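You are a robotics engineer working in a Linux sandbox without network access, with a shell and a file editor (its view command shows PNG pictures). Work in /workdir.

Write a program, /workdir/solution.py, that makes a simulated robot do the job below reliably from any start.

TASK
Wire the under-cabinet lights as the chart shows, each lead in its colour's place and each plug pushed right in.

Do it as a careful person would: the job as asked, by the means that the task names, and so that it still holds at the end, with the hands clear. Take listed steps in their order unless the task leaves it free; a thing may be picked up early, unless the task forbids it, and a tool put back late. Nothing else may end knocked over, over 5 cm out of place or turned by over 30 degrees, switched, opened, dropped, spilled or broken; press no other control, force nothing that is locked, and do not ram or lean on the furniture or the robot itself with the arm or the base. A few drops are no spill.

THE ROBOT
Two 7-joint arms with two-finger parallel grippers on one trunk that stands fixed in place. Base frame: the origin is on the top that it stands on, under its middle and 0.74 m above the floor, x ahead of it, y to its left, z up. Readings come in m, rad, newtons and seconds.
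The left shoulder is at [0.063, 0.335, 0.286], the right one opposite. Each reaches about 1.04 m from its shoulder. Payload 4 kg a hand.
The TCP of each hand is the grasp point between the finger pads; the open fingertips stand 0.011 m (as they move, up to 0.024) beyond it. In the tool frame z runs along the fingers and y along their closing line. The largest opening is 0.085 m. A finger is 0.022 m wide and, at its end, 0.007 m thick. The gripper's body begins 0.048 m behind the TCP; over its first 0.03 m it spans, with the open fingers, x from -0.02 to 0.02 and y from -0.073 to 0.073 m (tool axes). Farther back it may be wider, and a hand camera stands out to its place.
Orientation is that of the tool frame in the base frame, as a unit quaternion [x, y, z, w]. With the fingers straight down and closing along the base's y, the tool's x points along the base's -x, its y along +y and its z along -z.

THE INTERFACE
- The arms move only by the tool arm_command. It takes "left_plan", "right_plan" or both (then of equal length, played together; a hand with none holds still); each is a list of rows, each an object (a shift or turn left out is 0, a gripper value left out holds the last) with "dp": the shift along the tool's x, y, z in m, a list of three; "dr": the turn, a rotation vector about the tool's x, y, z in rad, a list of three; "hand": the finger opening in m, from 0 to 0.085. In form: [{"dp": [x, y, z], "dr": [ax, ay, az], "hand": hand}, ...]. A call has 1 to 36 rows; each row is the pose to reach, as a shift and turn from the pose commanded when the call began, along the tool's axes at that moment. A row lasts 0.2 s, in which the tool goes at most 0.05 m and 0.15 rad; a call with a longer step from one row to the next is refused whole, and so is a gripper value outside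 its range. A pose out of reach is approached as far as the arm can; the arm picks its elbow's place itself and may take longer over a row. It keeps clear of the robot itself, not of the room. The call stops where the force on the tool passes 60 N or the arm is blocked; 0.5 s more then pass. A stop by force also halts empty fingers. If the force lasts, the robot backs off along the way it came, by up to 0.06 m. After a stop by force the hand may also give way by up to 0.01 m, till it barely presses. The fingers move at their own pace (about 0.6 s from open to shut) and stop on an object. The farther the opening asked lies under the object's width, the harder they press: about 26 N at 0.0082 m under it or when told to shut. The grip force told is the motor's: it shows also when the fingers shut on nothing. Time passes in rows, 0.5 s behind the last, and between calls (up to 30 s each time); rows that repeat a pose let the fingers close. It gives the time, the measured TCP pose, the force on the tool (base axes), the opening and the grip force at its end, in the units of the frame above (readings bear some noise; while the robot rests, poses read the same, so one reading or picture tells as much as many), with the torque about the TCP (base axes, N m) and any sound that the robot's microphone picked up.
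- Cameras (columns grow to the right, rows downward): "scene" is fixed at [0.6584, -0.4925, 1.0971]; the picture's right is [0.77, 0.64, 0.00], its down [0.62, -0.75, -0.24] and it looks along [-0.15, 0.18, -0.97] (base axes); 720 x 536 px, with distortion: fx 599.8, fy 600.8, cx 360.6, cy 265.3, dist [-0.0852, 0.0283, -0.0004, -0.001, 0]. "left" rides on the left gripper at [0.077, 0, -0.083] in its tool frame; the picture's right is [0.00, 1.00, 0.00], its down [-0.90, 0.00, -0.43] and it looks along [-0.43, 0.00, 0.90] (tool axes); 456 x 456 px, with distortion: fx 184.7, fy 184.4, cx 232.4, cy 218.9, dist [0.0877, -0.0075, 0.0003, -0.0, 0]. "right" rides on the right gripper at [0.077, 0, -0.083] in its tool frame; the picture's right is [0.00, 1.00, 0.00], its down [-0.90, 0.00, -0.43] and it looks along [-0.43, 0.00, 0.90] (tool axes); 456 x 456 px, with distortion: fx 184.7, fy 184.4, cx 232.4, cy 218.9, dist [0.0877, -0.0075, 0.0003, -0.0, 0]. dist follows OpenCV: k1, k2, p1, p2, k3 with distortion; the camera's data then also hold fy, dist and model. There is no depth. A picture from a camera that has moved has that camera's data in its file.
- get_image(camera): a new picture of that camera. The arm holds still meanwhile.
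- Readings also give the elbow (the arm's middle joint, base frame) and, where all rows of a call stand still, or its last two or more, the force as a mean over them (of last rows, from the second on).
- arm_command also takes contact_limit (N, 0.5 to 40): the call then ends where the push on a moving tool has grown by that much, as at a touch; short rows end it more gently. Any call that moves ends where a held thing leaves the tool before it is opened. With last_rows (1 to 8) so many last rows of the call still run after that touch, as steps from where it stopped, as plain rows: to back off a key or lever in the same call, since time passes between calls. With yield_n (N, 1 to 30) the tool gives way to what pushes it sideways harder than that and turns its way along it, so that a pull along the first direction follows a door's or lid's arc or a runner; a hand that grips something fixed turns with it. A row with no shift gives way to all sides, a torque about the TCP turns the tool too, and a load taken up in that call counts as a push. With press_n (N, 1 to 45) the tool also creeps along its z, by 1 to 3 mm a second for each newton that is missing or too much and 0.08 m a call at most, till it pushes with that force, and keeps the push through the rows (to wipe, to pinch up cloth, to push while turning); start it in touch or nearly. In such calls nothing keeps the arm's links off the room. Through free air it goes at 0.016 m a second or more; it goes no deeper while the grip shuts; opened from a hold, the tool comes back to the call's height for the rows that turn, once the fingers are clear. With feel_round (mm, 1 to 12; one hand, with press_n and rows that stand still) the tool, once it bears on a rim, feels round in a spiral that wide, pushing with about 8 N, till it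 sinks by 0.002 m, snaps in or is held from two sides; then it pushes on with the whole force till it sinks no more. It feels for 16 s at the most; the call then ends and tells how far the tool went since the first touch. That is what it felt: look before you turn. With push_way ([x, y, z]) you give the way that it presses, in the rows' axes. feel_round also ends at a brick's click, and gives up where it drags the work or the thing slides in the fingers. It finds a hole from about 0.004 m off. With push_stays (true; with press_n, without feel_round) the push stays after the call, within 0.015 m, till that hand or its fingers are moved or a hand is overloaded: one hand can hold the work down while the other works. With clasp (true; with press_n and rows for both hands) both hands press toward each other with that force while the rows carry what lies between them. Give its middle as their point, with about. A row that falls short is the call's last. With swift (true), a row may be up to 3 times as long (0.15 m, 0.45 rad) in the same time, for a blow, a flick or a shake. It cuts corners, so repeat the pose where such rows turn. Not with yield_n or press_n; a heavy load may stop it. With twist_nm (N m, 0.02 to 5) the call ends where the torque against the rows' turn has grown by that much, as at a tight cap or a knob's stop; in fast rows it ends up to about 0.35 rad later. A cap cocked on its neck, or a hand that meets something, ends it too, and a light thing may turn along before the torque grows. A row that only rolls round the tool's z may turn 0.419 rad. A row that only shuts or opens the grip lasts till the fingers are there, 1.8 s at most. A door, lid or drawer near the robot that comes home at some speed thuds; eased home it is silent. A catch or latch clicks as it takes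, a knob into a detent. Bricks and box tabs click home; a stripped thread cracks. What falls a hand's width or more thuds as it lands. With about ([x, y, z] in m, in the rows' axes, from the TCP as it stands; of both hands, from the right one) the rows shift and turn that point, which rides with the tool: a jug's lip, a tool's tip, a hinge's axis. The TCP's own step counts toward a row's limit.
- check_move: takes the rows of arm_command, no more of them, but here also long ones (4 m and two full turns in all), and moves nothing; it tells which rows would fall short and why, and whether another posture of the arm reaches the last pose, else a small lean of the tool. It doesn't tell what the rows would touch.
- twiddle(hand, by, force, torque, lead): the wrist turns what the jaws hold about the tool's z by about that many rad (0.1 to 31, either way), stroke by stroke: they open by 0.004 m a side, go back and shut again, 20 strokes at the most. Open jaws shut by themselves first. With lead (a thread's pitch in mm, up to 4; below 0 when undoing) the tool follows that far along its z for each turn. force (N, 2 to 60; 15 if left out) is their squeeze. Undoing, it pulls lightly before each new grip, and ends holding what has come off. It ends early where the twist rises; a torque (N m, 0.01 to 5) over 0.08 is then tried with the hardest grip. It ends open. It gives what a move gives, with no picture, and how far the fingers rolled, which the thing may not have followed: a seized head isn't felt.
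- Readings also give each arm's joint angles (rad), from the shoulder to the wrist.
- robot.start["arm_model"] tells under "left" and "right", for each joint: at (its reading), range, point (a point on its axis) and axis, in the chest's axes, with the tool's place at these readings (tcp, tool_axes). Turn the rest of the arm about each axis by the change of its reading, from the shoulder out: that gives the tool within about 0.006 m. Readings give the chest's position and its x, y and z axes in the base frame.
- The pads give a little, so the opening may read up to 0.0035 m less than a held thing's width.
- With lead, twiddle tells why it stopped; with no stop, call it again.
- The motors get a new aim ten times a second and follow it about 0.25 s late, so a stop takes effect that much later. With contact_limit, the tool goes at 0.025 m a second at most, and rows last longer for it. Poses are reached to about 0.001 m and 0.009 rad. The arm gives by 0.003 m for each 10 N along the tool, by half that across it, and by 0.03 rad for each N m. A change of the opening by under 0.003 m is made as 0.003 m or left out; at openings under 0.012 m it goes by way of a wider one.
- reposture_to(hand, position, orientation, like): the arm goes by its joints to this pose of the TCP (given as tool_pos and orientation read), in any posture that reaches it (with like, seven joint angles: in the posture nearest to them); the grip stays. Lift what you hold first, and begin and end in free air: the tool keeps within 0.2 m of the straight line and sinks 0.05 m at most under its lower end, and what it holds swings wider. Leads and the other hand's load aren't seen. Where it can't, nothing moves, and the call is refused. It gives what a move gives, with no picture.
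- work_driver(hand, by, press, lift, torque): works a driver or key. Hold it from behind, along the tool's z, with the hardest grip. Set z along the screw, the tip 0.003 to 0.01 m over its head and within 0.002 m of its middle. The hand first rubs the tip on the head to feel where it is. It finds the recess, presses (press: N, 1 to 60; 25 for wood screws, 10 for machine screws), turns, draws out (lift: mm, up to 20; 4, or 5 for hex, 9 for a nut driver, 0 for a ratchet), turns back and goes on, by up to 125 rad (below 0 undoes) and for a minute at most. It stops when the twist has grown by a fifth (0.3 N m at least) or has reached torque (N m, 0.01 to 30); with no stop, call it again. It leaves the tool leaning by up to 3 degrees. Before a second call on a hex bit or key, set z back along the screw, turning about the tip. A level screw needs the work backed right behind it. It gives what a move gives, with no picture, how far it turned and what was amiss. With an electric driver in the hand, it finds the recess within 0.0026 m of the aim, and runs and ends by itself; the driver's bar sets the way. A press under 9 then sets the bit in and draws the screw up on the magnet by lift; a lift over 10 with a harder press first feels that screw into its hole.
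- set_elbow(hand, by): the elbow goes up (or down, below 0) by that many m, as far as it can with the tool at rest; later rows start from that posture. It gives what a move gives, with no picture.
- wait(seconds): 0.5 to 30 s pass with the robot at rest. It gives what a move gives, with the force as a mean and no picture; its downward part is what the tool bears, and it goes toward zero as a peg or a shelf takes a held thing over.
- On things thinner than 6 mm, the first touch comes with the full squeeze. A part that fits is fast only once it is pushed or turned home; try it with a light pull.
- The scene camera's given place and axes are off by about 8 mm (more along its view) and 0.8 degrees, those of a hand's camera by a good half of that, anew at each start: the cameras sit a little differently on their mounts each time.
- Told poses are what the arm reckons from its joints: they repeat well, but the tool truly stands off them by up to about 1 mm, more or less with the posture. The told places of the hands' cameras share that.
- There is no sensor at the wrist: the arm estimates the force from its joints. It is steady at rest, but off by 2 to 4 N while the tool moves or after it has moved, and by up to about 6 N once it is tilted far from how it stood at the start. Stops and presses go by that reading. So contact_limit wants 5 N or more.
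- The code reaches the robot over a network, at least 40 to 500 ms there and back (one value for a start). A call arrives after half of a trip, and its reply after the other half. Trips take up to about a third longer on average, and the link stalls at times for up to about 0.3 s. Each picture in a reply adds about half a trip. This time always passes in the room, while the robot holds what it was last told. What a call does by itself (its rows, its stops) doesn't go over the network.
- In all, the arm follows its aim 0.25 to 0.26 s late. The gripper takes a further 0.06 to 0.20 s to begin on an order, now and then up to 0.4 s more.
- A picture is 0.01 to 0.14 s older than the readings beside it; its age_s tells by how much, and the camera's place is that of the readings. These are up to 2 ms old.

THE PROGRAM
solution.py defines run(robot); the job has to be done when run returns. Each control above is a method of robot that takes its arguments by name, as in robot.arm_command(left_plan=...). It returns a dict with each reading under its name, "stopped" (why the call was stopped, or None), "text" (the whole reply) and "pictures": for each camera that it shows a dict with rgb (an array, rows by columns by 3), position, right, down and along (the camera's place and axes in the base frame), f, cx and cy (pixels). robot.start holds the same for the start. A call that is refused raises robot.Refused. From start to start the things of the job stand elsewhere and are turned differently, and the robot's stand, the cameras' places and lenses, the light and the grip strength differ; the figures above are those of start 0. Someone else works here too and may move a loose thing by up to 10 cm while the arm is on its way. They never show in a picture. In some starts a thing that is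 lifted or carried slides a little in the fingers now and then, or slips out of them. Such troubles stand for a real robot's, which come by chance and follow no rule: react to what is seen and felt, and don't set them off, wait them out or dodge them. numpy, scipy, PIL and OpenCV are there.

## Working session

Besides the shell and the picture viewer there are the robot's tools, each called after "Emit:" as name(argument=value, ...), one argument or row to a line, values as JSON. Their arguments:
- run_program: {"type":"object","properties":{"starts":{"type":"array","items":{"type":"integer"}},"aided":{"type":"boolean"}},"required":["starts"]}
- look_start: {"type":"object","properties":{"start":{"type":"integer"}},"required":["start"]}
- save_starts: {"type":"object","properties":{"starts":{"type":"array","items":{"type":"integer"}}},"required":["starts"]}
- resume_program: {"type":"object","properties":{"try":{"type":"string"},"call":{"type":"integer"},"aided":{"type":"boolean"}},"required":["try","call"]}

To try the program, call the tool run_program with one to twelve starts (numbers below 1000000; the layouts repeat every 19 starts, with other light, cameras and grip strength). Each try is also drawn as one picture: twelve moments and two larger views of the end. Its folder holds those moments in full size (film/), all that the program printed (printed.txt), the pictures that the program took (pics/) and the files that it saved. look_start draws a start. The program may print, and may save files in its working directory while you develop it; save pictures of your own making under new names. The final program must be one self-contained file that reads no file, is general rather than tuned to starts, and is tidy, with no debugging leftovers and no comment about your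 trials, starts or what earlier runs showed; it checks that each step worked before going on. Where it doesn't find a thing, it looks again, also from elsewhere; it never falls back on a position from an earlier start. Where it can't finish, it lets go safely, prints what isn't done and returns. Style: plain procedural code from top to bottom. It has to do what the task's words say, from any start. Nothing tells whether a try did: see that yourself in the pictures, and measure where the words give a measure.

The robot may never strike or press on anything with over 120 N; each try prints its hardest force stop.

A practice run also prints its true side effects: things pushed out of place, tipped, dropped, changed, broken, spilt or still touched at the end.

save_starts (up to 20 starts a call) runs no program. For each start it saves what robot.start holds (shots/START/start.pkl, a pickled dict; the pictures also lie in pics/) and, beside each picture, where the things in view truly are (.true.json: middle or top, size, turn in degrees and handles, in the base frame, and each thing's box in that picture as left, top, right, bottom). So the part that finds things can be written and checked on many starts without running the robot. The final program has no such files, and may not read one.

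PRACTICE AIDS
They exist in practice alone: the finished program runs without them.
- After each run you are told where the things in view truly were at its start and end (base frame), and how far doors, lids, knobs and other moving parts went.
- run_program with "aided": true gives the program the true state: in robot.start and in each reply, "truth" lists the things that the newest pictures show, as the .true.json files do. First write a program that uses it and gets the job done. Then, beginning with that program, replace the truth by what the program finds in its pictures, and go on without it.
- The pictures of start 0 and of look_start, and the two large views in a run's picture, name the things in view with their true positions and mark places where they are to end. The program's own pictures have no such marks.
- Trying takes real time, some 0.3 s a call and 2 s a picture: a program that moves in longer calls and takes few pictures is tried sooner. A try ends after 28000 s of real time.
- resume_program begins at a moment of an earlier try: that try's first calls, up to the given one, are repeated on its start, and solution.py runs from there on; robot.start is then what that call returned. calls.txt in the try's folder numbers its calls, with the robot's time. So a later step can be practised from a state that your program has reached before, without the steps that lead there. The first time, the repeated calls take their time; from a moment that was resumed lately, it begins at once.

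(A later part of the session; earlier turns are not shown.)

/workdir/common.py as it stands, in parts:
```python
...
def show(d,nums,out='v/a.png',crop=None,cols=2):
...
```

Emit:
run_program(
  starts=[38,39,40,42,43,45,47,48,49,51,52,54],
)

```text
start 38: the program ran to its end; ended at 567 s after 254 calls; force stops 0; side effects: none; picture: runs/018_start38/film.png
truly, at the start (base frame, m): black lead middle [0.175, -0.248, 0.003]; black plug middle [0.264, -0.266, 0.007], turned 105.0 degrees; black plug middle [0.263, -0.226, 0.007], turned -94.0 degrees; blue lead middle [0.46, -0.275, 0.003]; blue plug middle [0.551, -0.265, 0.007], turned 114.0 degrees; blue plug middle [0.537, -0.228, 0.007], turned -74.0 degrees; white lead middle [0.779, -0.217, 0.002]; white plug middle [0.666, -0.26, 0.007], turned 114.0 degrees; white plug middle [0.65, -0.222, 0.007], turned -70.0 degrees; white lead middle [0.29, -0.341, 0.002]; white plug middle [0.414, -0.355, 0.007], turned 96.0 degrees; white plug middle [0.413, -0.315, 0.007], turned -92.0 degrees; white lead middle [0.651, -0.333, 0.002]; white plug middle [0.527, -0.353, 0.007], turned 93.0 degrees; white plug middle [0.527, -0.313, 0.007], turned -95.0 degrees; wiring chart middle [0.501, 0.055, 0.133], turned 0.0 degrees
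truly, at the end (base frame, m): black lead middle [0.31, -0.286, 0.018]; black plug middle [0.343, -0.198, 0.032], turned 7.0 degrees; blue lead middle [0.403, -0.283, 0.024]; blue plug middle [0.45, -0.199, 0.031], turned -1.0 degrees; blue plug middle [0.387, -0.198, 0.031], turned 18.0 degrees; white lead middle [0.718, -0.294, 0.014]; white plug middle [0.574, -0.198, 0.032], turned -22.0 degrees; white plug middle [0.865, -0.199, 0.032], turned -5.0 degrees; white lead middle [0.585, -0.313, 0.015]; white plug middle [0.665, -0.199, 0.032], turned 28.0 degrees; white plug middle [0.492, -0.198, 0.031], turned 82.0 degrees; white lead middle [0.648, -0.307, 0.015]; white plug middle [0.533, -0.199, 0.032], turned -30.0 degrees; white plug middle [0.765, -0.199, 0.032], turned -81.0 degrees; leaflet middle [0.54, 0.271, 0.133], turned 180.0 degrees; wiring chart middle [0.501, 0.055, 0.133], turned 0.0 degrees
STEPS +++++++p+++|

start 39: the program ran to its end; ended at 721 s after 287 calls; force stops 0; side effects: none; picture: runs/018_start39/film.png
truly, at the start (base frame, m): black lead middle [0.234, -0.284, 0.003]; black plug middle [0.323, -0.306, 0.007], turned 102.0 degrees; black plug middle [0.324, -0.266, 0.007], turned -97.0 degrees; blue lead middle [0.438, -0.283, 0.003]; blue plug middle [0.527, -0.304, 0.007], turned 99.0 degrees; blue plug middle [0.527, -0.264, 0.007], turned -103.0 degrees; white lead middle [0.674, -0.358, 0.002]; white plug middle [0.557, -0.395, 0.007], turned 98.0 degrees; white plug middle [0.546, -0.356, 0.007], turned -88.0 degrees; white lead middle [0.319, -0.396, 0.002]; white plug middle [0.444, -0.407, 0.007], turned 97.0 degrees; white plug middle [0.441, -0.367, 0.007], turned -90.0 degrees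; white lead middle [0.789, -0.336, 0.003]; white plug middle [0.669, -0.349, 0.007], turned -96.0 degrees; white plug middle [0.662, -0.31, 0.007], turned -100.0 degrees; wiring chart middle [0.57, -0.005, 0.133], turned 1.0 degrees
truly, at the end (base frame, m): black lead middle [0.308, -0.336, 0.019]; black plug middle [0.343, -0.249, 0.032], turned 6.0 degrees; black plug middle [0.278, -0.249, 0.032], turned 7.0 degrees; blue lead middle [0.416, -0.336, 0.017]; blue plug middle [0.45, -0.249, 0.031], turned 5.0 degrees; blue plug middle [0.387, -0.249, 0.032], turned 33.0 degrees; white lead middle [0.649, -0.357, 0.014]; white plug middle [0.533, -0.249, 0.032], turned -18.0 degrees; white plug middle [0.765, -0.249, 0.032], turned -17.0 degrees; white lead middle [0.578, -0.353, 0.018]; white plug middle [0.492, -0.249, 0.032], turned 159.0 degrees; white plug middle [0.665, -0.249, 0.032], turned 77.0 degrees; white lead middle [0.721, -0.344, 0.015]; white plug middle [0.574, -0.249, 0.032], turned -64.0 degrees; white plug middle [0.865, -0.249, 0.032], turned -5.0 degrees; leaflet middle [0.54, 0.221, 0.133], turned 180.0 degrees
STEPS ++++++cpc++++|

start 40: the program ran to its end; ended at 691 s after 295 calls; force stops 0; side effects: none; picture: runs/018_start40/film.png
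truly, at the start (base frame, m): black lead middle [0.183, -0.237, 0.003]; black plug middle [0.265, -0.278, 0.007], turned 89.0 degrees; black plug middle [0.274, -0.239, 0.007], turned -110.0 degrees; blue lead middle [0.365, -0.247, 0.003]; blue plug middle [0.451, -0.279, 0.007], turned 92.0 degrees; blue plug middle [0.456, -0.239, 0.007], turned -111.0 degrees; white lead middle [0.663, -0.307, 0.002]; white plug middle [0.542, -0.34, 0.007], turned 103.0 degrees; white plug middle [0.538, -0.3, 0.007], turned -95.0 degrees; white lead middle [0.351, -0.359, 0.002]; white plug middle [0.476, -0.367, 0.007], turned 99.0 degrees; white plug middle [0.472, -0.327, 0.007], turned -89.0 degrees; white lead middle [0.805, -0.283, 0.003]; white plug middle [0.682, -0.304, 0.007], turned 84.0 degrees; white plug middle [0.681, -0.264, 0.007], turned -96.0 degrees; wiring chart middle [0.554, 0.045, 0.133], turned 2.0 degrees
truly, at the end (base frame, m): black lead middle [0.309, -0.286, 0.018]; black plug middle [0.343, -0.198, 0.031], turned 4.0 degrees; black plug middle [0.278, -0.199, 0.032], turned 12.0 degrees; blue lead middle [0.441, -0.283, 0.02]; blue plug middle [0.45, -0.201, 0.03], turned -12.0 degrees; blue plug middle [0.388, -0.199, 0.031], turned 20.0 degrees; white lead middle [0.649, -0.307, 0.014]; white plug middle [0.533, -0.199, 0.032], turned -39.0 degrees; white plug middle [0.765, -0.198, 0.031], turned -7.0 degrees; white lead middle [0.578, -0.315, 0.015]; white plug middle [0.665, -0.199, 0.032], turned 17.0 degrees; white plug middle [0.492, -0.198, 0.031], turned 29.0 degrees; white lead middle [0.722, -0.294, 0.014]; white plug middle [0.574, -0.198, 0.031], turned -8.0 degrees; white plug middle [0.865, -0.198, 0.031], turned -1.0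 degrees; leaflet middle [0.54, 0.271, 0.133], turned 180.0 degrees
STEPS +++R++++pc+v++|

start 42: the program ran to its end; ended at 690 s after 291 calls; force stops 0; side effects: none; picture: runs/018_start42/film.png
truly, at the start (base frame, m): black lead middle [0.169, -0.262, 0.003]; black plug middle [0.254, -0.296, 0.007], turned 96.0 degrees; black plug middle [0.26, -0.256, 0.007], turned -105.0 degrees; blue lead middle [0.43, -0.237, 0.003]; blue plug middle [0.518, -0.261, 0.007], turned 97.0 degrees; blue plug middle [0.52, -0.221, 0.007], turned -105.0 degrees; white lead middle [0.733, -0.234, 0.002]; white plug middle [0.609, -0.256, 0.007], turned 94.0 degrees; white plug middle [0.609, -0.215, 0.007], turned -94.0 degrees; white lead middle [0.317, -0.332, 0.002]; white plug middle [0.442, -0.348, 0.007], turned 94.0 degrees; white plug middle [0.441, -0.309, 0.007], turned -92.0 degrees; white lead middle [0.761, -0.348, 0.002]; white plug middle [0.636, -0.363, 0.007], turned 90.0 degrees; white plug middle [0.638, -0.322, 0.007], turned -97.0 degrees; wiring chart middle [0.592, 0.028, 0.133], turned -3.0 degrees
truly, at the end (base frame, m): black lead middle [0.309, -0.286, 0.018]; black plug middle [0.343, -0.199, 0.032], turned 7.0 degrees; black plug middle [0.278, -0.198, 0.031], turned 12.0 degrees; blue lead middle [0.452, -0.271, 0.027]; blue plug middle [0.45, -0.199, 0.03], turned -11.0 degrees; blue plug middle [0.387, -0.199, 0.031], turned 14.0 degrees; white lead middle [0.722, -0.294, 0.013]; white plug middle [0.574, -0.199, 0.031], turned -172.0 degrees; white plug middle [0.865, -0.199, 0.031], turned -5.0 degrees; white lead middle [0.576, -0.315, 0.015]; white plug middle [0.665, -0.199, 0.032], turned 150.0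 degrees; white plug middle [0.491, -0.198, 0.031], turned 179.0 degrees; white lead middle [0.649, -0.307, 0.014]; white plug middle [0.533, -0.199, 0.032], turned -18.0 degrees; white plug middle [0.765, -0.199, 0.031], turned -4.0 degrees; leaflet middle [0.54, 0.271, 0.133], turned 180.0 degrees
STEPS +++++++ggp+v++|

start 43: the program ran to its end; ended at 633 s after 271 calls; force stops 0; side effects: none; picture: runs/018_start43/film.png
truly, at the start (base frame, m): black lead middle [0.216, -0.274, 0.003]; black plug middle [0.298, -0.313, 0.007], turned 90.0 degrees; black plug middle [0.307, -0.275, 0.007], turned -109.0 degrees; blue lead middle [0.434, -0.332, 0.003]; blue plug middle [0.525, -0.322, 0.007], turned 115.0 degrees; blue plug middle [0.51, -0.285, 0.007], turned -72.0 degrees; white lead middle [0.737, -0.343, 0.003]; white plug middle [0.616, -0.31, 0.007], turned 68.0 degrees; white plug middle [0.632, -0.274, 0.007], turned 68.0 degrees; white lead middle [0.327, -0.418, 0.002]; white plug middle [0.451, -0.397, 0.007], turned -74.0 degrees; white plug middle [0.439, -0.359, 0.007], turned -73.0 degrees; white lead middle [0.784, -0.331, 0.004]; white plug middle [0.69, -0.408, 0.007], turned 105.0 degrees; white plug middle [0.662, -0.376, 0.007], turned 35.0 degrees; wiring chart middle [0.522, -0.003, 0.133], turned -3.0 degrees
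truly, at the end (base frame, m): black lead middle [0.308, -0.336, 0.019]; black plug middle [0.343, -0.249, 0.032], turned 6.0 degrees; black plug middle [0.278, -0.249, 0.032], turned 16.0 degrees; blue lead middle [0.411, -0.335, 0.016]; blue plug middle [0.449, -0.249, 0.03], turned -15.0 degrees; blue plug middle [0.387, -0.249, 0.032], turned 28.0 degrees; white lead middle [0.718, -0.345, 0.014]; white plug middle [0.574, -0.249, 0.031], turned -39.0 degrees; white plug middle [0.865, -0.249, 0.032], turned -4.0 degrees; white lead middle [0.577, -0.365, 0.016]; white plug middle [0.665, -0.249, 0.032], turned 4.0 degrees; white plug middle [0.492, -0.249, 0.032], turned 24.0 degrees; white lead middle [0.651, -0.337, 0.021]; white plug middle [0.533, -0.249, 0.032], turned 10.0 degrees; white plug middle [0.765, -0.249, 0.032], turned 161.0 degrees; leaflet middle [0.54, 0.221, 0.133], turned 180.0 degrees
STEPS ++++++pc++++|

start 45: the program ran to its end; ended at 988 s after 499 calls; force stops 1, the hardest at 60 N; side effects: none; picture: runs/018_start45/film.png
truly, at the start (base frame, m): black lead middle [0.192, -0.233, 0.003]; black plug middle [0.28, -0.255, 0.007], turned 102.0 degrees; black plug middle [0.282, -0.215, 0.007], turned -97.0 degrees; blue lead middle [0.439, -0.242, 0.003]; blue plug middle [0.527, -0.264, 0.007], turned 97.0 degrees; blue plug middle [0.528, -0.225, 0.007], turned -105.0 degrees; white lead middle [0.813, -0.229, 0.002]; white plug middle [0.691, -0.258, 0.007], turned 97.0 degrees; white plug middle [0.688, -0.218, 0.007], turned -90.0 degrees; white lead middle [0.275, -0.332, 0.002]; white plug middle [0.4, -0.342, 0.007], turned 97.0 degrees; white plug middle [0.397, -0.303, 0.007], turned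 -90.0 degrees; white lead middle [0.615, -0.344, 0.002]; white plug middle [0.492, -0.372, 0.007], turned 97.0 degrees; white plug middle [0.49, -0.331, 0.007], turned -91.0 degrees; wiring chart middle [0.632, 0.03, 0.133], turned 1.0 degrees
truly, at the end (base frame, m): black lead middle [0.309, -0.285, 0.017]; black plug middle [0.343, -0.198, 0.031], turned 3.0 degrees; black plug middle [0.278, -0.198, 0.031], turned 5.0 degrees; blue lead middle [0.412, -0.285, 0.016]; blue plug middle [0.45, -0.198, 0.031], turned 0.0 degrees; blue plug middle [0.387, -0.198, 0.031], turned 163.0 degrees; white lead middle [0.721, -0.293, 0.012]; white plug middle [0.574, -0.198, 0.031], turned 1.0 degrees; white plug middle [0.864, -0.199, 0.031], turned -3.0 degrees; white lead middle [0.541, -0.361, -0.044]; white plug middle [0.553, -0.406, -0.233], turned 36.0 degrees; white plug middle [0.492, -0.198, 0.031], turned -3.0 degrees; white lead middle [0.65, -0.306, 0.012]; white plug middle [0.533, -0.198, 0.031], turned -4.0 degrees; white plug middle [0.765, -0.2, 0.03], turned 6.0 degrees; leaflet middle [0.54, 0.271, 0.133], turned 180.0 degrees
Not done: the white lead from splitter 1 to light 1.
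STEPS +++++R+??g?++|c+??f?f?f|??f?f?f|rerererererereere+|rrd

start 47: the program ran to its end; ended at 681 s after 289 calls; force stops 0; side effects: none; picture: runs/018_start47/film.png
truly, at the start (base frame, m): black lead middle [0.209, -0.263, 0.003]; black plug middle [0.285, -0.314, 0.007], turned 77.0 degrees; black plug middle [0.299, -0.277, 0.007], turned -117.0 degrees; blue lead middle [0.489, -0.34, 0.003]; blue plug middle [0.578, -0.368, 0.007], turned 96.0 degrees; blue plug middle [0.576, -0.329, 0.007], turned -93.0 degrees; white lead middle [0.767, -0.272, 0.002]; white plug middle [0.656, -0.322, 0.007], turned 115.0 degrees; white plug middle [0.64, -0.285, 0.007], turned -69.0 degrees; white lead middle [0.353, -0.355, 0.003]; white plug middle [0.464, -0.403, 0.007], turned 65.0 degrees; white plug middle [0.481, -0.367, 0.007], turned -119.0 degrees; white lead middle [0.783, -0.394, 0.002]; white plug middle [0.659, -0.413, 0.007], turned 92.0 degrees; white plug middle [0.659, -0.372, 0.007], turned -95.0 degrees; wiring chart middle [0.631, 0.009, 0.133], turned -1.0 degrees
truly, at the end (base frame, m): black lead middle [0.359, -0.336, 0.018]; black plug middle [0.393, -0.249, 0.032], turned 8.0 degrees; black plug middle [0.328, -0.249, 0.032], turned 45.0 degrees; blue lead middle [0.457, -0.335, 0.018]; blue plug middle [0.5, -0.249, 0.032], turned 15.0 degrees; blue plug middle [0.437, -0.249, 0.032], turned 17.0 degrees; white lead middle [0.77, -0.344, 0.014]; white plug middle [0.624, -0.249, 0.032], turned -145.0 degrees; white plug middle [0.915, -0.249, 0.031], turned -4.0 degrees; white lead middle [0.64, -0.363, 0.016]; white plug middle [0.714, -0.249, 0.032], turned 65.0 degrees; white plug middle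 [0.542, -0.249, 0.032], turned 69.0 degrees; white lead middle [0.699, -0.357, 0.015]; white plug middle [0.583, -0.249, 0.032], turned -10.0 degrees; white plug middle [0.815, -0.249, 0.032], turned -10.0 degrees; leaflet middle [0.59, 0.221, 0.133], turned 180.0 degrees
STEPS ++++++c+pc+++|

start 48: the program ran to its end; ended at 606 s after 271 calls; force stops 0; side effects: none; picture: runs/018_start48/film.png
truly, at the start (base frame, m): black lead middle [0.245, -0.225, 0.003]; black plug middle [0.329, -0.259, 0.007], turned 93.0 degrees; black plug middle [0.336, -0.22, 0.007], turned -106.0 degrees; blue lead middle [0.461, -0.309, 0.003]; blue plug middle [0.549, -0.284, 0.007], turned 129.0 degrees; blue plug middle [0.53, -0.249, 0.007], turned -76.0 degrees; white lead middle [0.741, -0.236, 0.002]; white plug middle [0.621, -0.26, 0.007], turned 101.0 degrees; white plug middle [0.615, -0.22, 0.007], turned -83.0 degrees; white lead middle [0.258, -0.368, 0.002]; white plug middle [0.383, -0.355, 0.007], turned 108.0 degrees; white plug middle [0.372, -0.317, 0.007], turned -79.0 degrees; white lead middle [0.697, -0.363, 0.002]; white plug middle [0.571, -0.367, 0.007], turned 86.0 degrees; white plug middle [0.577, -0.327, 0.007], turned -102.0 degrees; wiring chart middle [0.61, 0.045, 0.133], turned 0.0 degrees
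truly, at the end (base frame, m): black lead middle [0.309, -0.286, 0.019]; black plug middle [0.343, -0.199, 0.032], turned 7.0 degrees; black plug middle [0.278, -0.199, 0.032], turned 12.0 degrees; blue lead middle [0.456, -0.265, 0.027]; blue plug middle [0.45, -0.199, 0.032], turned 9.0 degrees; blue plug middle [0.387, -0.199, 0.031], turned 117.0 degrees; white lead middle [0.717, -0.294, 0.014]; white plug middle [0.574, -0.199, 0.032], turned -89.0 degrees; white plug middle [0.865, -0.199, 0.032], turned -7.0 degrees; white lead middle [0.585, -0.313, 0.015]; white plug middle [0.665, -0.199, 0.032], turned 26.0 degrees; white plug middle [0.492, -0.199, 0.032], turned 145.0 degrees; white lead middle [0.648, -0.307, 0.015]; white plug middle [0.533, -0.199, 0.032], turned -8.0 degrees; white plug middle [0.765, -0.199, 0.032], turned -70.0 degrees; leaflet middle [0.54, 0.271, 0.133], turned 180.0 degrees
STEPS +++++++pc+++|

start 49: the program ran to its end; ended at 760 s after 327 calls; force stops 0; side effects: none; picture: runs/018_start49/film.png
truly, at the start (base frame, m): black lead middle [0.226, -0.283, 0.003]; black plug middle [0.314, -0.259, 0.007], turned 131.0 degrees; black plug middle [0.296, -0.224, 0.007], turned -68.0 degrees; blue lead middle [0.407, -0.221, 0.003]; blue plug middle [0.493, -0.252, 0.007], turned 92.0 degrees; blue plug middle [0.498, -0.213, 0.007], turned -110.0 degrees; white lead middle [0.752, -0.232, 0.003]; white plug middle [0.632, -0.255, 0.007], turned 108.0 degrees; white plug middle [0.624, -0.22, 0.007], turned -92.0 degrees; white lead middle [0.288, -0.36, 0.002]; white plug middle [0.413, -0.37, 0.007], turned 97.0 degrees; white plug middle [0.41, -0.33, 0.007], turned -90.0 degrees; white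 lead middle [0.705, -0.293, 0.003]; white plug middle [0.598, -0.36, 0.007], turned -67.0 degrees; white plug middle [0.584, -0.323, 0.007], turned -67.0 degrees; wiring chart middle [0.657, 0.027, 0.133], turned 1.0 degrees
truly, at the end (base frame, m): black lead middle [0.309, -0.286, 0.018]; black plug middle [0.343, -0.199, 0.032], turned 7.0 degrees; black plug middle [0.278, -0.199, 0.032], turned 22.0 degrees; blue lead middle [0.456, -0.239, 0.023]; blue plug middle [0.449, -0.199, 0.031], turned -145.0 degrees; blue plug middle [0.387, -0.199, 0.031], turned 12.0 degrees; white lead middle [0.743, -0.245, 0.02]; white plug middle [0.574, -0.199, 0.031], turned -155.0 degrees; white plug middle [0.865, -0.199, 0.032], turned -5.0 degrees; white lead middle [0.579, -0.315, 0.014]; white plug middle [0.665, -0.199, 0.031], turned 123.0 degrees; white plug middle [0.492, -0.199, 0.032], turned 165.0 degrees; white lead middle [0.679, -0.272, 0.014]; white plug middle [0.533, -0.2, 0.032], turned -15.0 degrees; white plug middle [0.764, -0.199, 0.032], turned -23.0 degrees; leaflet middle [0.54, 0.271, 0.133], turned 180.0 degrees
STEPS +++++++xvppcc+++|

start 51: the program ran to its end; ended at 559 s after 252 calls; force stops 0; side effects: none; picture: runs/018_start51/film.png
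truly, at the start (base frame, m): black lead middle [0.151, -0.239, 0.003]; black plug middle [0.238, -0.266, 0.007], turned 98.0 degrees; black plug middle [0.242, -0.227, 0.007], turned -101.0 degrees; blue lead middle [0.446, -0.298, 0.003]; blue plug middle [0.532, -0.269, 0.007], turned 134.0 degrees; blue plug middle [0.511, -0.235, 0.007], turned -80.0 degrees; white lead middle [0.769, -0.254, 0.002]; white plug middle [0.645, -0.269, 0.007], turned 91.0 degrees; white plug middle [0.646, -0.228, 0.007], turned -97.0 degrees; white lead middle [0.313, -0.32, 0.003]; white plug middle [0.436, -0.346, 0.007], turned 93.0 degrees; white plug middle [0.438, -0.307, 0.007], turned -6.0 degrees; white lead middle [0.784, -0.396, -0.005]; white plug middle [0.662, -0.366, 0.007], turned 64.0 degrees; white plug middle [0.68, -0.329, 0.007], turned 64.0 degrees; wiring chart middle [0.497, 0.031, 0.133], turned 1.0 degrees
truly, at the end (base frame, m): black lead middle [0.308, -0.286, 0.019]; black plug middle [0.343, -0.199, 0.032], turned 5.0 degrees; black plug middle [0.278, -0.199, 0.032], turned 34.0 degrees; blue lead middle [0.417, -0.286, 0.018]; blue plug middle [0.45, -0.199, 0.032], turned 38.0 degrees; blue plug middle [0.387, -0.199, 0.032], turned 30.0 degrees; white lead middle [0.719, -0.295, 0.015]; white plug middle [0.574, -0.199, 0.032], turned -167.0 degrees; white plug middle [0.864, -0.199, 0.031], turned -5.0 degrees; white lead middle [0.579, -0.315, 0.016]; white plug middle [0.665, -0.199, 0.032], turned 65.0 degrees; white plug middle [0.492, -0.199, 0.032], turned 170.0 degrees; white lead middle [0.652, -0.307, 0.014]; white plug middle [0.533, -0.199, 0.032], turned -14.0 degrees; white plug middle [0.765, -0.199, 0.032], turned -4.0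 degrees; leaflet middle [0.54, 0.271, 0.133], turned 180.0 degrees
STEPS ++++++++v++|

start 52: the program ran to its end; ended at 788 s after 396 calls; force stops 0; side effects: none; picture: runs/018_start52/film.png
truly, at the start (base frame, m): black lead middle [0.266, -0.279, 0.003]; black plug middle [0.347, -0.321, 0.007], turned 88.0 degrees; black plug middle [0.357, -0.282, 0.007], turned -109.0 degrees; blue lead middle [0.426, -0.268, 0.005]; blue plug middle [0.505, -0.306, 0.007], turned 75.0 degrees; blue plug middle [0.517, -0.268, 0.007], turned 82.0 degrees; white lead middle [0.786, -0.298, 0.003]; white plug middle [0.667, -0.326, 0.007], turned 103.0 degrees; white plug middle [0.659, -0.286, 0.007], turned -80.0 degrees; white lead middle [0.47, -0.319, 0.002]; white plug middle [0.595, -0.313, 0.007], turned 105.0 degrees; white plug middle [0.587, -0.274, 0.007], turned -83.0 degrees; white lead middle [0.872, -0.341, 0.002]; white plug middle [0.746, -0.349, 0.007], turned 90.0 degrees; white plug middle [0.75, -0.309, 0.007], turned -103.0 degrees; wiring chart middle [0.491, -0.011, 0.133], turned 0.0 degrees
truly, at the end (base frame, m): black lead middle [0.359, -0.336, 0.022]; black plug middle [0.393, -0.249, 0.032], turned 7.0 degrees; black plug middle [0.328, -0.249, 0.032], turned 71.0 degrees; blue lead middle [0.43, -0.315, 0.019]; blue plug middle [0.5, -0.249, 0.032], turned -1.0 degrees; blue plug middle [0.437, -0.248, 0.031], turned 69.0 degrees; white lead middle [0.909, -0.308, 0.012]; white plug middle [0.829, -0.258, 0.007], turned -83.0 degrees; white plug middle [0.807, -0.243, 0.007], turned -95.0 degrees; white lead middle [0.699, -0.357, 0.015]; white plug middle [0.815, -0.249, 0.032], turned 169.0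 degrees; white plug middle [0.583, -0.249, 0.032], turned 68.0 degrees; white lead middle [0.772, -0.344, 0.012]; white plug middle [0.624, -0.249, 0.031], turned 2.0 degrees; white plug middle [0.914, -0.249, 0.031], turned -2.0 degrees; leaflet middle [0.59, 0.221, 0.133], turned 180.0 degrees
Not done: the white lead from splitter 1 to light 1.
STEPS +R++++c+????c++|????|????|????|

start 54: the program ran to its end; ended at 651 s after 312 calls; force stops 0; side effects: none; picture: runs/018_start54/film.png
truly, at the start (base frame, m): black lead middle [0.218, -0.263, 0.003]; black plug middle [0.306, -0.287, 0.007], turned 102.0 degrees; black plug middle [0.308, -0.247, 0.007], turned -99.0 degrees; blue lead middle [0.453, -0.242, 0.003]; blue plug middle [0.537, -0.279, 0.007], turned 89.0 degrees; blue plug middle [0.544, -0.239, 0.007], turned -113.0 degrees; white lead middle [0.811, -0.259, 0.002]; white plug middle [0.686, -0.257, 0.007], turned 83.0 degrees; white plug middle [0.693, -0.218, 0.007], turned -105.0 degrees; white lead middle [0.393, -0.332, 0.002]; white plug middle [0.513, -0.371, 0.007], turned 84.0 degrees; white plug middle [0.519, -0.331, 0.007], turned -103.0 degrees; white lead middle [0.782, -0.329, 0.002]; white plug middle [0.659, -0.352, 0.007], turned 95.0 degrees; white plug middle [0.658, -0.312, 0.007], turned -93.0 degrees; wiring chart middle [0.575, 0.056, 0.133], turned -1.0 degrees
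truly, at the end (base frame, m): black lead middle [0.309, -0.286, 0.017]; black plug middle [0.343, -0.198, 0.031], turned 4.0 degrees; black plug middle [0.278, -0.198, 0.031], turned 17.0 degrees; blue lead middle [0.417, -0.286, 0.017]; blue plug middle [0.45, -0.199, 0.031], turned 14.0 degrees; blue plug middle [0.387, -0.198, 0.031], turned 175.0 degrees; white lead middle [0.721, -0.292, 0.014]; white plug middle [0.575, -0.199, 0.031], turned 4.0 degrees; white plug middle [0.865, -0.199, 0.031], turned -3.0 degrees; white lead middle [0.579, -0.315, 0.014]; white plug middle [0.665, -0.199, 0.032], turned 163.0 degrees; white plug middle [0.492, -0.199, 0.031], turned 168.0 degrees; white lead middle [0.602, -0.246, 0.019]; white plug middle [0.531, -0.2, 0.031], turned 81.0 degrees; white plug middle [0.765, -0.199, 0.031], turned -170.0 degrees; leaflet middle [0.54, 0.271, 0.133], turned 180.0 degrees
STEPS ++++ppc+++rx|rRd++|
```

```bash
cd /workdir; grep -v '^  #' runs/018_start45/log.txt | sed -n 14,80p | cut -c1-220; grep -n -i "force on\|60 N\|blocked" runs/018_start45/log.txt | cut -c1-250; python3 -c "
from common import *
show('018_start45',[9,11,13,14,15,17,18,20],crop=(100,890))"
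```

```text
LEADS 7 white 3 ['light 3'] 6(0.92,0.91) 9(0.90,0.87) 46(0.79,0.63) 6.2s
CLOSE 8 0.88 c0/0 [0.0, 4.0, 4.0] [798.1, -263.8] 154 [-0.5, 0.1]
PICK splitter 3 ([0.0, -10.0, 0.0], [-2.2, 0.0, 19.6])
PUSH splitter 3 True [573.1, -184.6, 31.0]
LEADS 9 white 2 [] 8(0.91,0.91) 7.9s
CLOSE 10 0.88 c0/0 [0.0, 4.0, 4.0] [487.8, -330.3] -177 [1.8, 0.7]
PICK light 2 ([0.0, 0.0, 0.0], [-2.4, -0.0, 18.3])
PUSH light 2 True [764.1, -184.8, 31.0]
LEADS 11 white 2 ['light 2'] 6(0.90,0.91) 6.9s
CLOSE 12 0.84 c0/0 [0.0, 4.0, 4.0] [558.8, -364.2] 168 [-0.4, 1.1]
PICK splitter 2 ([0.0, 0.0, 0.0], [-2.2, -0.0, 18.7])
PUSH splitter 2 True [532.1, -184.6, 31.0]
LEADS 13 white 1 []  4.6s
LEADS 14 white 1 []  4.9s
LEADS 15 white 1 [] 43(0.83,0.61) 6.9s
CLOSE 16 gone [388.7, -279.7] 50 None
LEADS 17 white 1 []  4.9s
LEADS 18 black 1 [] 5(0.89,0.88) 5.2s
CLOSE 19 0.92 c31/31 [0.0, 2.0, 4.0] [280.8, -214.1] -1 [0.1, -0.1]
PICK driver OUT ([180.0, -5.0, 0.0], [2.2, -0.0, 19.2])
PUSH driver OUT True [277.1, -184.5, 31.0]
LEADS 20 black 1 ['driver OUT'] 11(0.90,0.80) 5.0s
CLOSE 21 0.74 c0/0 [0.0, 4.0, 4.0] [332.9, -225.4] 72 [-0.3, -1.2]
PICK dimmer IN ([180.0, 0.0, 0.0], [1.8, -0.0, 18.5])
PUSH dimmer IN True [342.1, -184.5, 31.0]
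SOCKETS {'light 2': -1.5, 'light 3': -1.5, 'splitter IN': -0.6, 'splitter 2': -1.3, 'splitter 3': -1.2, 'driver OUT': -0.8, 'dimmer IN': -1.0, 'dimmer OUT': -0.8} seated 8 pops 0 set()
LEADS 22 white 1 []  6.4s
CLOSE 23 0.72 c244/487 [0.0, 4.0, 2.0] [395.6, -329.4] 5 [1.0, 1.0]
PULL 24 ([269.5, -323.0, 26.0], [-40.1, 20.4, -0.0])
LEADS 25 white 1 []  6.2s
CLOSE 26 0.86 c0/1 [0.0, 4.0, 4.0] [361.9, -322.4] -15 [-2.9, 1.4]
PICK light 1 ([180.0, 0.0, 0.0], [2.1, -0.0, 17.9])
PUSH light 1 True [664.1, -184.7, 31.0]
LEADS 27 white 1 ['light 1']  6.7s
LEADS 28 white 1 ['light 1']  6.6s
PULL 29 ([596.7, -384.8, 24.0], [-1.7, 65.0, -0.0])
LEADS 30 white 1 ['light 1']  6.4s
PULL 31 ([600.4, -367.4, 24.0], [-34.0, 104.6, -0.0])
LEADS 32 white 1 ['light 1']  6.3s
PULL 33 ([617.7, -328.2, 24.0], [-16.8, 62.8, -0.0])
SOCKETS {'light 1': -1.6, 'light 2': -1.5, 'light 3': -1.6, 'splitter IN': -0.3, 'splitter 2': -1.1, 'splitter 3': -0.9, 'driver OUT': -0.4, 'dimmer IN': -0.5, 'dimmer OUT': -0.3} seated 9 pops 0 set()
LEADS 34 white 1 ['light 1']  5.8s
LEADS 35 white 1 ['light 1']  5.5s
PULL 36 ([620.7, -307.2, 24.0], [63.6, 13.5, -0.0])
LEADS 37 white 1 ['light 1']  5.7s
PULL 38 ([640.0, -348.9, 24.0], [-5.7, 64.8, -0.0])
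LEADS 39 white 1 ['light 1']  6.2s
PULL 40 ([637.2, -325.8, 24.0], [12.5, 79.0, -0.0])
SOCKETS {'light 1': -1.5, 'light 2': -1.5, 'light 3': -1.6, 'splitter IN': -0.9, 'splitter 2': -1.4, 'splitter 3': -1.1, 'driver OUT': -0.3, 'dimmer IN': -0.6, 'dimmer OUT': -0.3} seated 9 pops 1 set()
RESEAT driver OUT -0.0002729861736297662 True False True
RESEAT dimmer OUT -0.0002751156538724972 True False True
RESEAT dimmer IN -0.0006251956075429971 True False True
RESEAT splitter IN -0.0008501531928777686 True False True
RESEAT splitter 3 -0.001103913918137557 True False True
RESEAT splitter 2 -0.0013702333569526673 True False True
RESEAT light 2 -0.0014785190764814646 True False True
RESEAT light 1 -0.0015242328215390455 True False True
RESEAT light 3 -0.001574320264160635 True False True
LEADS 41 white 1 ['light 1']  7.1s
CLOSE 42 0.87 c92/88 [0.0, 4.0, 2.0] [745.6, -251.5] 84 [0.4, -2.1]
PICK splitter 1 ([180.0, 0.0, 0.0], [6.0, 0.0, 20.3])
PUSH splitter 1 True [491.1, -184.6, 31.0]
SOCKETS {'light 1': inf, 'light 2': -0.4, 'light 3': -1.5, 'splitter IN': -0.4, 'splitter 1': -1.2, 'splitter 2': -1.1, 'splitter 3': -1.3, 'driver OUT': -0.4, 'dimmer IN': -0.7, 'dimmer OUT': -0.4} seated 10 pops 0 set(
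RESEAT light 1 inf False True False
STEPS +++++R+??g?++|c+??f?f?f|??f?f?f|rerererererereere+|rrd
204:  #237 t=506 come_down [269.3, -322.1, 26.3] F [1.8, 0.9, 1.8] o 0.0144 0.3 q3 0.606 stopped in row 10 (right hand): the force on the tool changed by as much as was asked; the
243:  #282 t=604 come_down [596.4, -384.4, 24.0] F [0.4, 0.5, 2.5] o 0.0157 0.5 q3 0.391 stopped in row 10 (right hand): the force on the tool changed by as much as was asked; the
258:  #300 t=635 come_down [600.9, -367.4, 26.3] F [0.6, -0.3, 3.4] o 0.0151 0.8 q3 0.346 stopped in row 10 (right hand): the force on the tool changed by as much as was asked; the
272:  #316 t=668 come_down [617.1, -328.3, 24.4] F [1.1, 0.6, 3.4] o 0.0144 0.4 q3 0.461 stopped in row 10 (right hand): the force on the tool changed by as much as was asked; the
297:  #349 t=722 come_down [619.8, -307.7, 24.1] F [0.2, 1.1, 2.3] o 0.0151 0.8 q3 0.468 stopped in row 10 (right hand): the force on the tool changed by as much as was asked; the
345:  #405 t=818 let_go [279.2, -195.8, 61.4] F [-0.4, -0.7, 0.5] o 0.0245 0.1 q3 1.115 stops so far: 1, the hardest at 60 N stopped in row 3 (right hand): the force on the tool passed its limit at 60 N (the reading
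347:  #406 t=819 come_down [386.0, -200.0, 94.9] F [1.8, 1.6, 1.3] o 0.0245 0.0 q3 1.173 stops so far: 1, the hardest at 60 N
348:  #407 t=822 come_down [386.4, -200.4, 44.0] F [0.6, 0.4, 1.8] o 0.0245 0.2 q3 1.025 stops so far: 1, the hardest at 60 N
349:  #408 t=823 reseat [386.5, -200.6, 43.9] F [0.9, 0.4, 1.8] o 0.014 28.4 q3 1.025 stops so far: 1, the hardest at 60 N
350:  #409 t=825 rock_home [386.5, -199.0, 44.0] F [-0.4, -24.3, 0.9] o 0.0137 27.7 q3 1.038 stops so far: 1, the hardest at 60 N
351:  #410 t=826 let_go [386.5, -199.0, 44.0] F [0.6, 0.2, 0.8] o 0.0245 0.0 q3 1.035 stops so far: 1, the hardest at 60 N
352:  #411 t=828 let_go [385.6, -187.0, 111.1] F [-0.8, 1.0, -1.5] o 0.0245 0.1 q3 1.187 stops so far: 1, the hardest at 60 N
354:  #412 t=829 come_down [342.6, -200.3, 93.3] F [0.7, 0.3, 0.9] o 0.0245 0.1 q3 1.185 stops so far: 1, the hardest at 60 N
355:  #413 t=832 come_down [343.3, -200.8, 43.2] F [0.4, 0.2, 1.0] o 0.0245 0.0 q3 1.004 stops so far: 1, the hardest at 60 N
356:  #414 t=832 come_down [343.3, -199.8, 42.2] F [1.1, 0.1, 1.0] o 0.0245 0.1 q3 0.998 stops so far: 1, the hardest at 60 N
357:  #415 t=833 reseat [343.0, -199.9, 42.1] F [-0.3, -0.2, 1.1] o 0.0137 27.6 q3 0.998 stops so far: 1, the hardest at 60 N
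358:  #416 t=836 rock_home [342.6, -199.1, 42.2] F [-1.1, -24.2, 1.7] o 0.0137 27.8 q3 1.011 stops so far: 1, the hardest at 60 N
359:  #417 t=837 let_go [342.7, -199.1, 42.2] F [1.1, -0.1, 1.4] o 0.0245 0.1 q3 1.009 stops so far: 1, the hardest at 60 N
360:  #418 t=838 let_go [342.9, -188.4, 110.7] F [1.9, 0.4, 0.3] o 0.0245 0.0 q3 1.211 stops so far: 1, the hardest at 60 N
362:  #419 t=840 come_down [449.3, -200.5, 92.9] F [0.7, 0.2, 0.3] o 0.0245 0.0 q3 1.077 stops so far: 1, the hardest at 60 N
363:  #420 t=842 come_down [449.1, -200.1, 43.0] F [1.3, 0.6, -0.4] o 0.0245 0.1 q3 0.986 stops so far: 1, the hardest at 60 N
364:  #421 t=844 reseat [449.6, -200.9, 43.8] F [3.2, 0.1, -1.0] o 0.0137 27.7 q3 0.988 stops so far: 1, the hardest at 60 N
365:  #422 t=846 rock_home [449.6, -199.1, 43.2] F [-1.8, -23.8, 1.9] o 0.0137 28.1 q3 0.998 stops so far: 1, the hardest at 60 N
366:  #423 t=847 let_go [449.6, -199.1, 43.2] F [1.4, 0.3, -0.8] o 0.0245 0.1 q3 0.997 stops so far: 1, the hardest at 60 N
367:  #424 t=849 let_go [449.3, -185.2, 110.7] F [0.4, 0.3, -1.4] o 0.0245 0.1 q3 1.103 stops so far: 1, the hardest at 60 N
369:  #425 t=850 come_down [573.2, -200.6, 93.4] F [-0.2, 0.3, 0.8] o 0.0245 0.0 q3 1.018 stops so far: 1, the hardest at 60 N
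370:  #426 t=853 come_down [573.0, -199.5, 42.7] F [0.1, -0.3, 1.4] o 0.0245 0.0 q3 0.956 stops so far: 1, the hardest at 60 N
371:  #427 t=854 reseat [573.5, -200.4, 43.7] F [2.2, -1.0, 2.0] o 0.0137 27.4 q3 0.956 stops so far: 1, the hardest at 60 N
372:  #428 t=856 rock_home [573.6, -199.2, 43.8] F [-2.3, -23.3, 3.6] o 0.0137 27.9 q3 0.969 stops so far: 1, the hardest at 60 N
373:  #429 t=858 let_go [573.5, -199.4, 43.8] F [0.6, -0.1, 1.1] o 0.0245 0.0 q3 0.965 stops so far: 1, the hardest at 60 N
374:  #430 t=859 let_go [573.3, -182.2, 110.2] F [0.8, -0.5, -0.6] o 0.0245 0.1 q3 1.005 stops so far: 1, the hardest at 60 N
376:  #431 t=860 come_down [532.0, -200.4, 93.8] F [0.0, 0.4, 1.3] o 0.0245 0.1 q3 1.019 stops so far: 1, the hardest at 60 N
377:  #432 t=863 come_down [532.3, -199.9, 43.1] F [1.1, -0.7, 2.2] o 0.0245 0.1 q3 0.946 stops so far: 1, the hardest at 60 N
378:  #433 t=864 reseat [532.4, -200.4, 44.1] F [3.1, -1.6, 2.0] o 0.0137 28.2 q3 0.946 stops so far: 1, the hardest at 60 N
379:  #434 t=866 rock_home [532.7, -199.3, 44.2] F [-1.2, -23.5, 3.0] o 0.0137 27.7 q3 0.956 stops so far: 1, the hardest at 60 N
380:  #435 t=868 let_go [532.6, -199.4, 44.2] F [0.9, -0.6, 0.7] o 0.0245 0.1 q3 0.953 stops so far: 1, the hardest at 60 N
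381:  #436 t=869 let_go [532.5, -183.5, 110.3] F [0.2, 0.3, 0.5] o 0.0245 0.1 q3 1.009 stops so far: 1, the hardest at 60 N
383:  #437 t=872 come_down [763.2, -200.9, 94.3] F [0.1, 0.3, 0.2] o 0.0245 0.1 q3 0.953 stops so far: 1, the hardest at 60 N
384:  #438 t=874 come_down [762.6, -200.1, 43.7] F [0.1, -0.8, 1.8] o 0.0245 0.1 q3 0.925 stops so far: 1, the hardest at 60 N
385:  #439 t=876 reseat [763.5, -200.8, 43.9] F [2.0, -1.8, 3.2] o 0.0137 27.6 q3 0.925 stops so far: 1, the hardest at 60 N
386:  #440 t=878 rock_home [763.5, -200.0, 44.6] F [-3.0, -23.3, 4.9] o 0.0137 27.9 q3 0.935 stops so far: 1, the hardest at 60 N
387:  #441 t=880 let_go [763.5, -200.0, 44.6] F [-0.1, -0.9, 1.2] o 0.0245 0.0 q3 0.93 stops so far: 1, the hardest at 60 N
388:  #442 t=882 let_go [753.4, -191.9, 75.5] F [0.6, 0.5, 5.0] o 0.0245 0.0 q3 0.913 stops so far: 2, the hardest at 60 N stopped in row 4 (right hand): the arm was blocked (hand on something outside); the comman
390:  #443 t=884 come_down [660.9, -203.0, 87.7] F [0.2, 0.0, 0.1] o 0.0245 0.0 q3 0.916 stops so far: 2, the hardest at 60 N
391:  #444 t=885 let_go [661.1, -203.1, 87.8] F [0.2, 0.0, -0.1] o 0.0245 0.1 q3 0.916 stops so far: 2, the hardest at 60 N
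392:  #445 t=886 let_go [661.7, -202.4, 117.7] F [0.3, -0.3, -1.0] o 0.0245 0.1 q3 0.925 stops so far: 2, the hardest at 60 N
394:  #446 t=888 come_down [859.4, -199.1, 92.8] F [-0.5, 0.9, 0.1] o 0.0245 0.0 q3 0.911 stops so far: 2, the hardest at 60 N
395:  #447 t=891 come_down [859.3, -199.3, 43.1] F [0.8, 1.2, 0.5] o 0.0245 0.0 q3 0.916 stops so far: 2, the hardest at 60 N
396:  #448 t=892 reseat [859.4, -199.3, 43.4] F [1.0, 1.3, 0.8] o 0.0137 27.4 q3 0.916 stops so far: 2, the hardest at 60 N
397:  #449 t=894 rock_home [859.8, -197.5, 42.8] F [-4.5, -22.2, 3.8] o 0.0137 27.9 q3 0.939 stops so far: 2, the hardest at 60 N
398:  #450 t=896 let_go [859.8, -197.6, 42.6] F [0.2, 0.3, 0.8] o 0.0245 0.1 q3 0.932 stops so far: 2, the hardest at 60 N
399:  #451 t=898 let_go [839.5, -192.0, 61.9] F [0.8, 2.5, 3.0] o 0.0245 0.8 q3 0.923 stops so far: 3, the hardest at 60 N stopped in row 4 (right hand): the arm was blocked (hand on something outside); the comman
401:  #452 t=902 survey [831.6, -332.3, 147.7] F [-0.9, 0.7, -0.2] o 0.0245 0.1 q3 0.492 stops so far: 3, the hardest at 60 N
402:  #453 t=904 survey [830.1, -359.8, 166.0] F [0.9, 1.7, 0.4] o 0.0245 0.0 q3 0.431 stops so far: 3, the hardest at 60 N
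403:  #455 t=905 survey [663.9, -358.8, 175.1] F [0.5, -0.7, -0.9] o 0.0245 0.1 q3 0.45 stops so far: 3, the hardest at 60 N
404:  #456 t=906 raise_elbow [664.3, -359.8, 175.3] F [0.1, -1.2, -0.5] o 0.0245 0.1 q3 0.265 right hand out of reach, approached as far as the arm can: row 1 stops so far: 3, the hardest at 60 N
405:  #458 t=909 survey [444.1, -359.4, 176.1] F [0.7, 0.4, -1.1] o 0.0245 0.1 q3 0.279 stops so far: 3, the hardest at 60 N
406:  #460 t=910 survey [294.5, -359.4, 172.7] F [1.4, 0.0, 0.2] o 0.0245 0.1 q3 0.274 stops so far: 3, the hardest at 60 N
408:  #462 t=921 look_closely [739.4, -331.3, 92.9] F [1.4, 0.1, 1.3] o 0.0245 0.2 q3 0.25 stops so far: 3, the hardest at 60 N
410:  #464 t=924 come_down [745.1, -259.6, 73.7] F [0.1, 1.0, 0.7] o 0.0203 0.0 q3 0.237 stops so far: 3, the hardest at 60 N
411:  #465 t=926 come_down [745.2, -259.5, 27.0] F [-0.9, 0.2, 5.7] o 0.0203 0.1 q3 0.258 stops so far: 3, the hardest at 60 N
412:  #466 t=927 come_down [745.1, -259.5, 27.0] F [-0.9, 0.2, 5.4] o 0.0203 0.0 q3 0.258 stops so far: 3, the hardest at 60 N
413:  #467 t=928 pick_up [745.3, -259.5, 27.3] F [0.5, -0.5, 4.6] o 0.014 27.9 q3 0.258 stops so far: 3, the hardest at 60 N
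414:  #468 t=931 pick_up [745.7, -262.9, 76.1] F [0.3, -0.2, -0.3] o 0.014 27.9 q3 0.257 stops so far: 3, the hardest at 60 N
416:  #469 t=941 carry [513.4, -245.6, 76.4] F [1.7, 1.0, -0.4] o 0.014 27.3 q3 0.234 stops so far: 3, the hardest at 60 N
417:  #470 t=944 carry [491.3, -233.7, 49.1] F [-0.7, -0.4, 0.6] o 0.014 28.1 q3 0.204 stops so far: 3, the hardest at 60 N
418:  #471 t=945 push_in [490.9, -222.1, 49.3] F [0.1, -0.3, 0.2] o 0.014 27.3 q3 0.206 stops so far: 3, the hardest at 60 N
419:  #472 t=949 push_in [491.6, -199.9, 51.0] F [0.2, -0.9, 0.5] o 0.014 27.7 q3 0.267 the right tool went since the first touch: [0.0005, 0.0113, 0.0014] heard: snap stops so far: 3, the hardest at 60 N stopped in row 8 (right hand): it sank and be
421:  #473 t=950 let_go [491.6, -199.9, 50.9] F [-0.2, -0.1, 1.0] o 0.0236 0.0 q3 0.267 stops so far: 3, the hardest at 60 N
422:  #474 t=952 let_go [492.0, -198.0, 110.7] F [-0.1, 1.1, 0.0] o 0.0236 0.1 q3 0.284 stops so far: 3, the hardest at 60 N
423:  #475 t=954 look_at_sockets [713.7, -281.2, 97.1] F [0.5, 0.0, 0.2] o 0.0236 0.1 q3 0.22 stops so far: 3, the hardest at 60 N
424:  #477 t=955 look_at_sockets [843.0, -282.1, 93.7] F [-1.2, 0.9, -0.9] o 0.0236 0.1 q3 0.257 stops so far: 3, the hardest at 60 N
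425:  #479 t=958 look_at_sockets [511.8, -281.5, 98.7] F [0.5, 1.3, 0.9] o 0.0236 0.0 q3 0.237 stops so far: 3, the hardest at 60 N
426:  #481 t=960 look_at_sockets [335.3, -281.2, 99.2] F [0.0, 0.1, -0.5] o 0.0236 0.0 q3 0.211 stops so far: 3, the hardest at 60 N
428:  #483 t=965 come_down [609.7, -216.8, 111.3] F [-0.2, 0.3, 1.2] o 0.0236 0.2 q3 0.874 stops so far: 3, the hardest at 60 N
429:  #484 t=967 come_down [664.5, -204.3, 94.2] F [0.3, -0.8, 1.1] o 0.0236 0.1 q3 0.958 stops so far: 3, the hardest at 60 N
430:  #485 t=969 come_down [664.4, -203.5, 44.1] F [-0.2, 0.2, 2.4] o 0.0236 0.1 q3 0.937 stops so far: 3, the hardest at 60 N
431:  #486 t=970 reseat [664.4, -203.6, 43.9] F [-0.3, 0.3, 2.4] o 0.0 22.5 q3 0.937 stops so far: 3, the hardest at 60 N
432:  #487 t=972 let_go [664.4, -203.6, 43.9] F [-0.2, 0.3, 2.4] o 0.0239 0.1 q3 0.937 stops so far: 3, the hardest at 60 N
433:  #488 t=973 let_go [664.9, -203.7, 109.9] F [0.0, 0.2, -0.9] o 0.0239 0.0 q3 0.962 stops so far: 3, the hardest at 60 N
435:  #489 t=975 withdraw [664.8, -203.7, 219.2] F [1.1, -0.3, 0.3] o 0.0239 0.0 q3 1.004 stops so far: 3, the hardest at 60 N
436:  #490 t=980 survey [815.7, -331.3, 170.6] F [-0.6, 1.7, 1.0] o 0.0239 0.1 q3 0.51 stops so far: 3, the hardest at 60 N
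437:  #491 t=981 survey [845.9, -356.5, 160.1] F [-0.2, -0.2, 0.6] o 0.0239 0.0 q3 0.384 stops so far: 3, the hardest at 60 N
438:  #493 t=982 survey [743.9, -356.9, 176.7] F [1.0, 0.6, -0.3] o 0.0239 0.0 q3 0.424 stops so far: 3, the hardest at 60 N
439:  #494 t=984 raise_elbow [743.9, -356.3, 175.8] F [0.3, 0.8, -0.1] o 0.0239 0.0 q3 0.255 right hand out of reach, approached as far as the arm can: row 1 stops so far: 3, the hardest at 60 N
440:  #496 t=986 survey [533.0, -356.8, 176.6] F [0.8, -0.4, 0.5] o 0.0239 0.0 q3 0.265 stops so far: 3, the hardest at 60 N
441:  #498 t=988 survey [320.2, -356.4, 177.0] F [0.5, 0.5, 0.6] o 0.0239 0.0 q3 0.253 stops so far: 3, the hardest at 60 N
```

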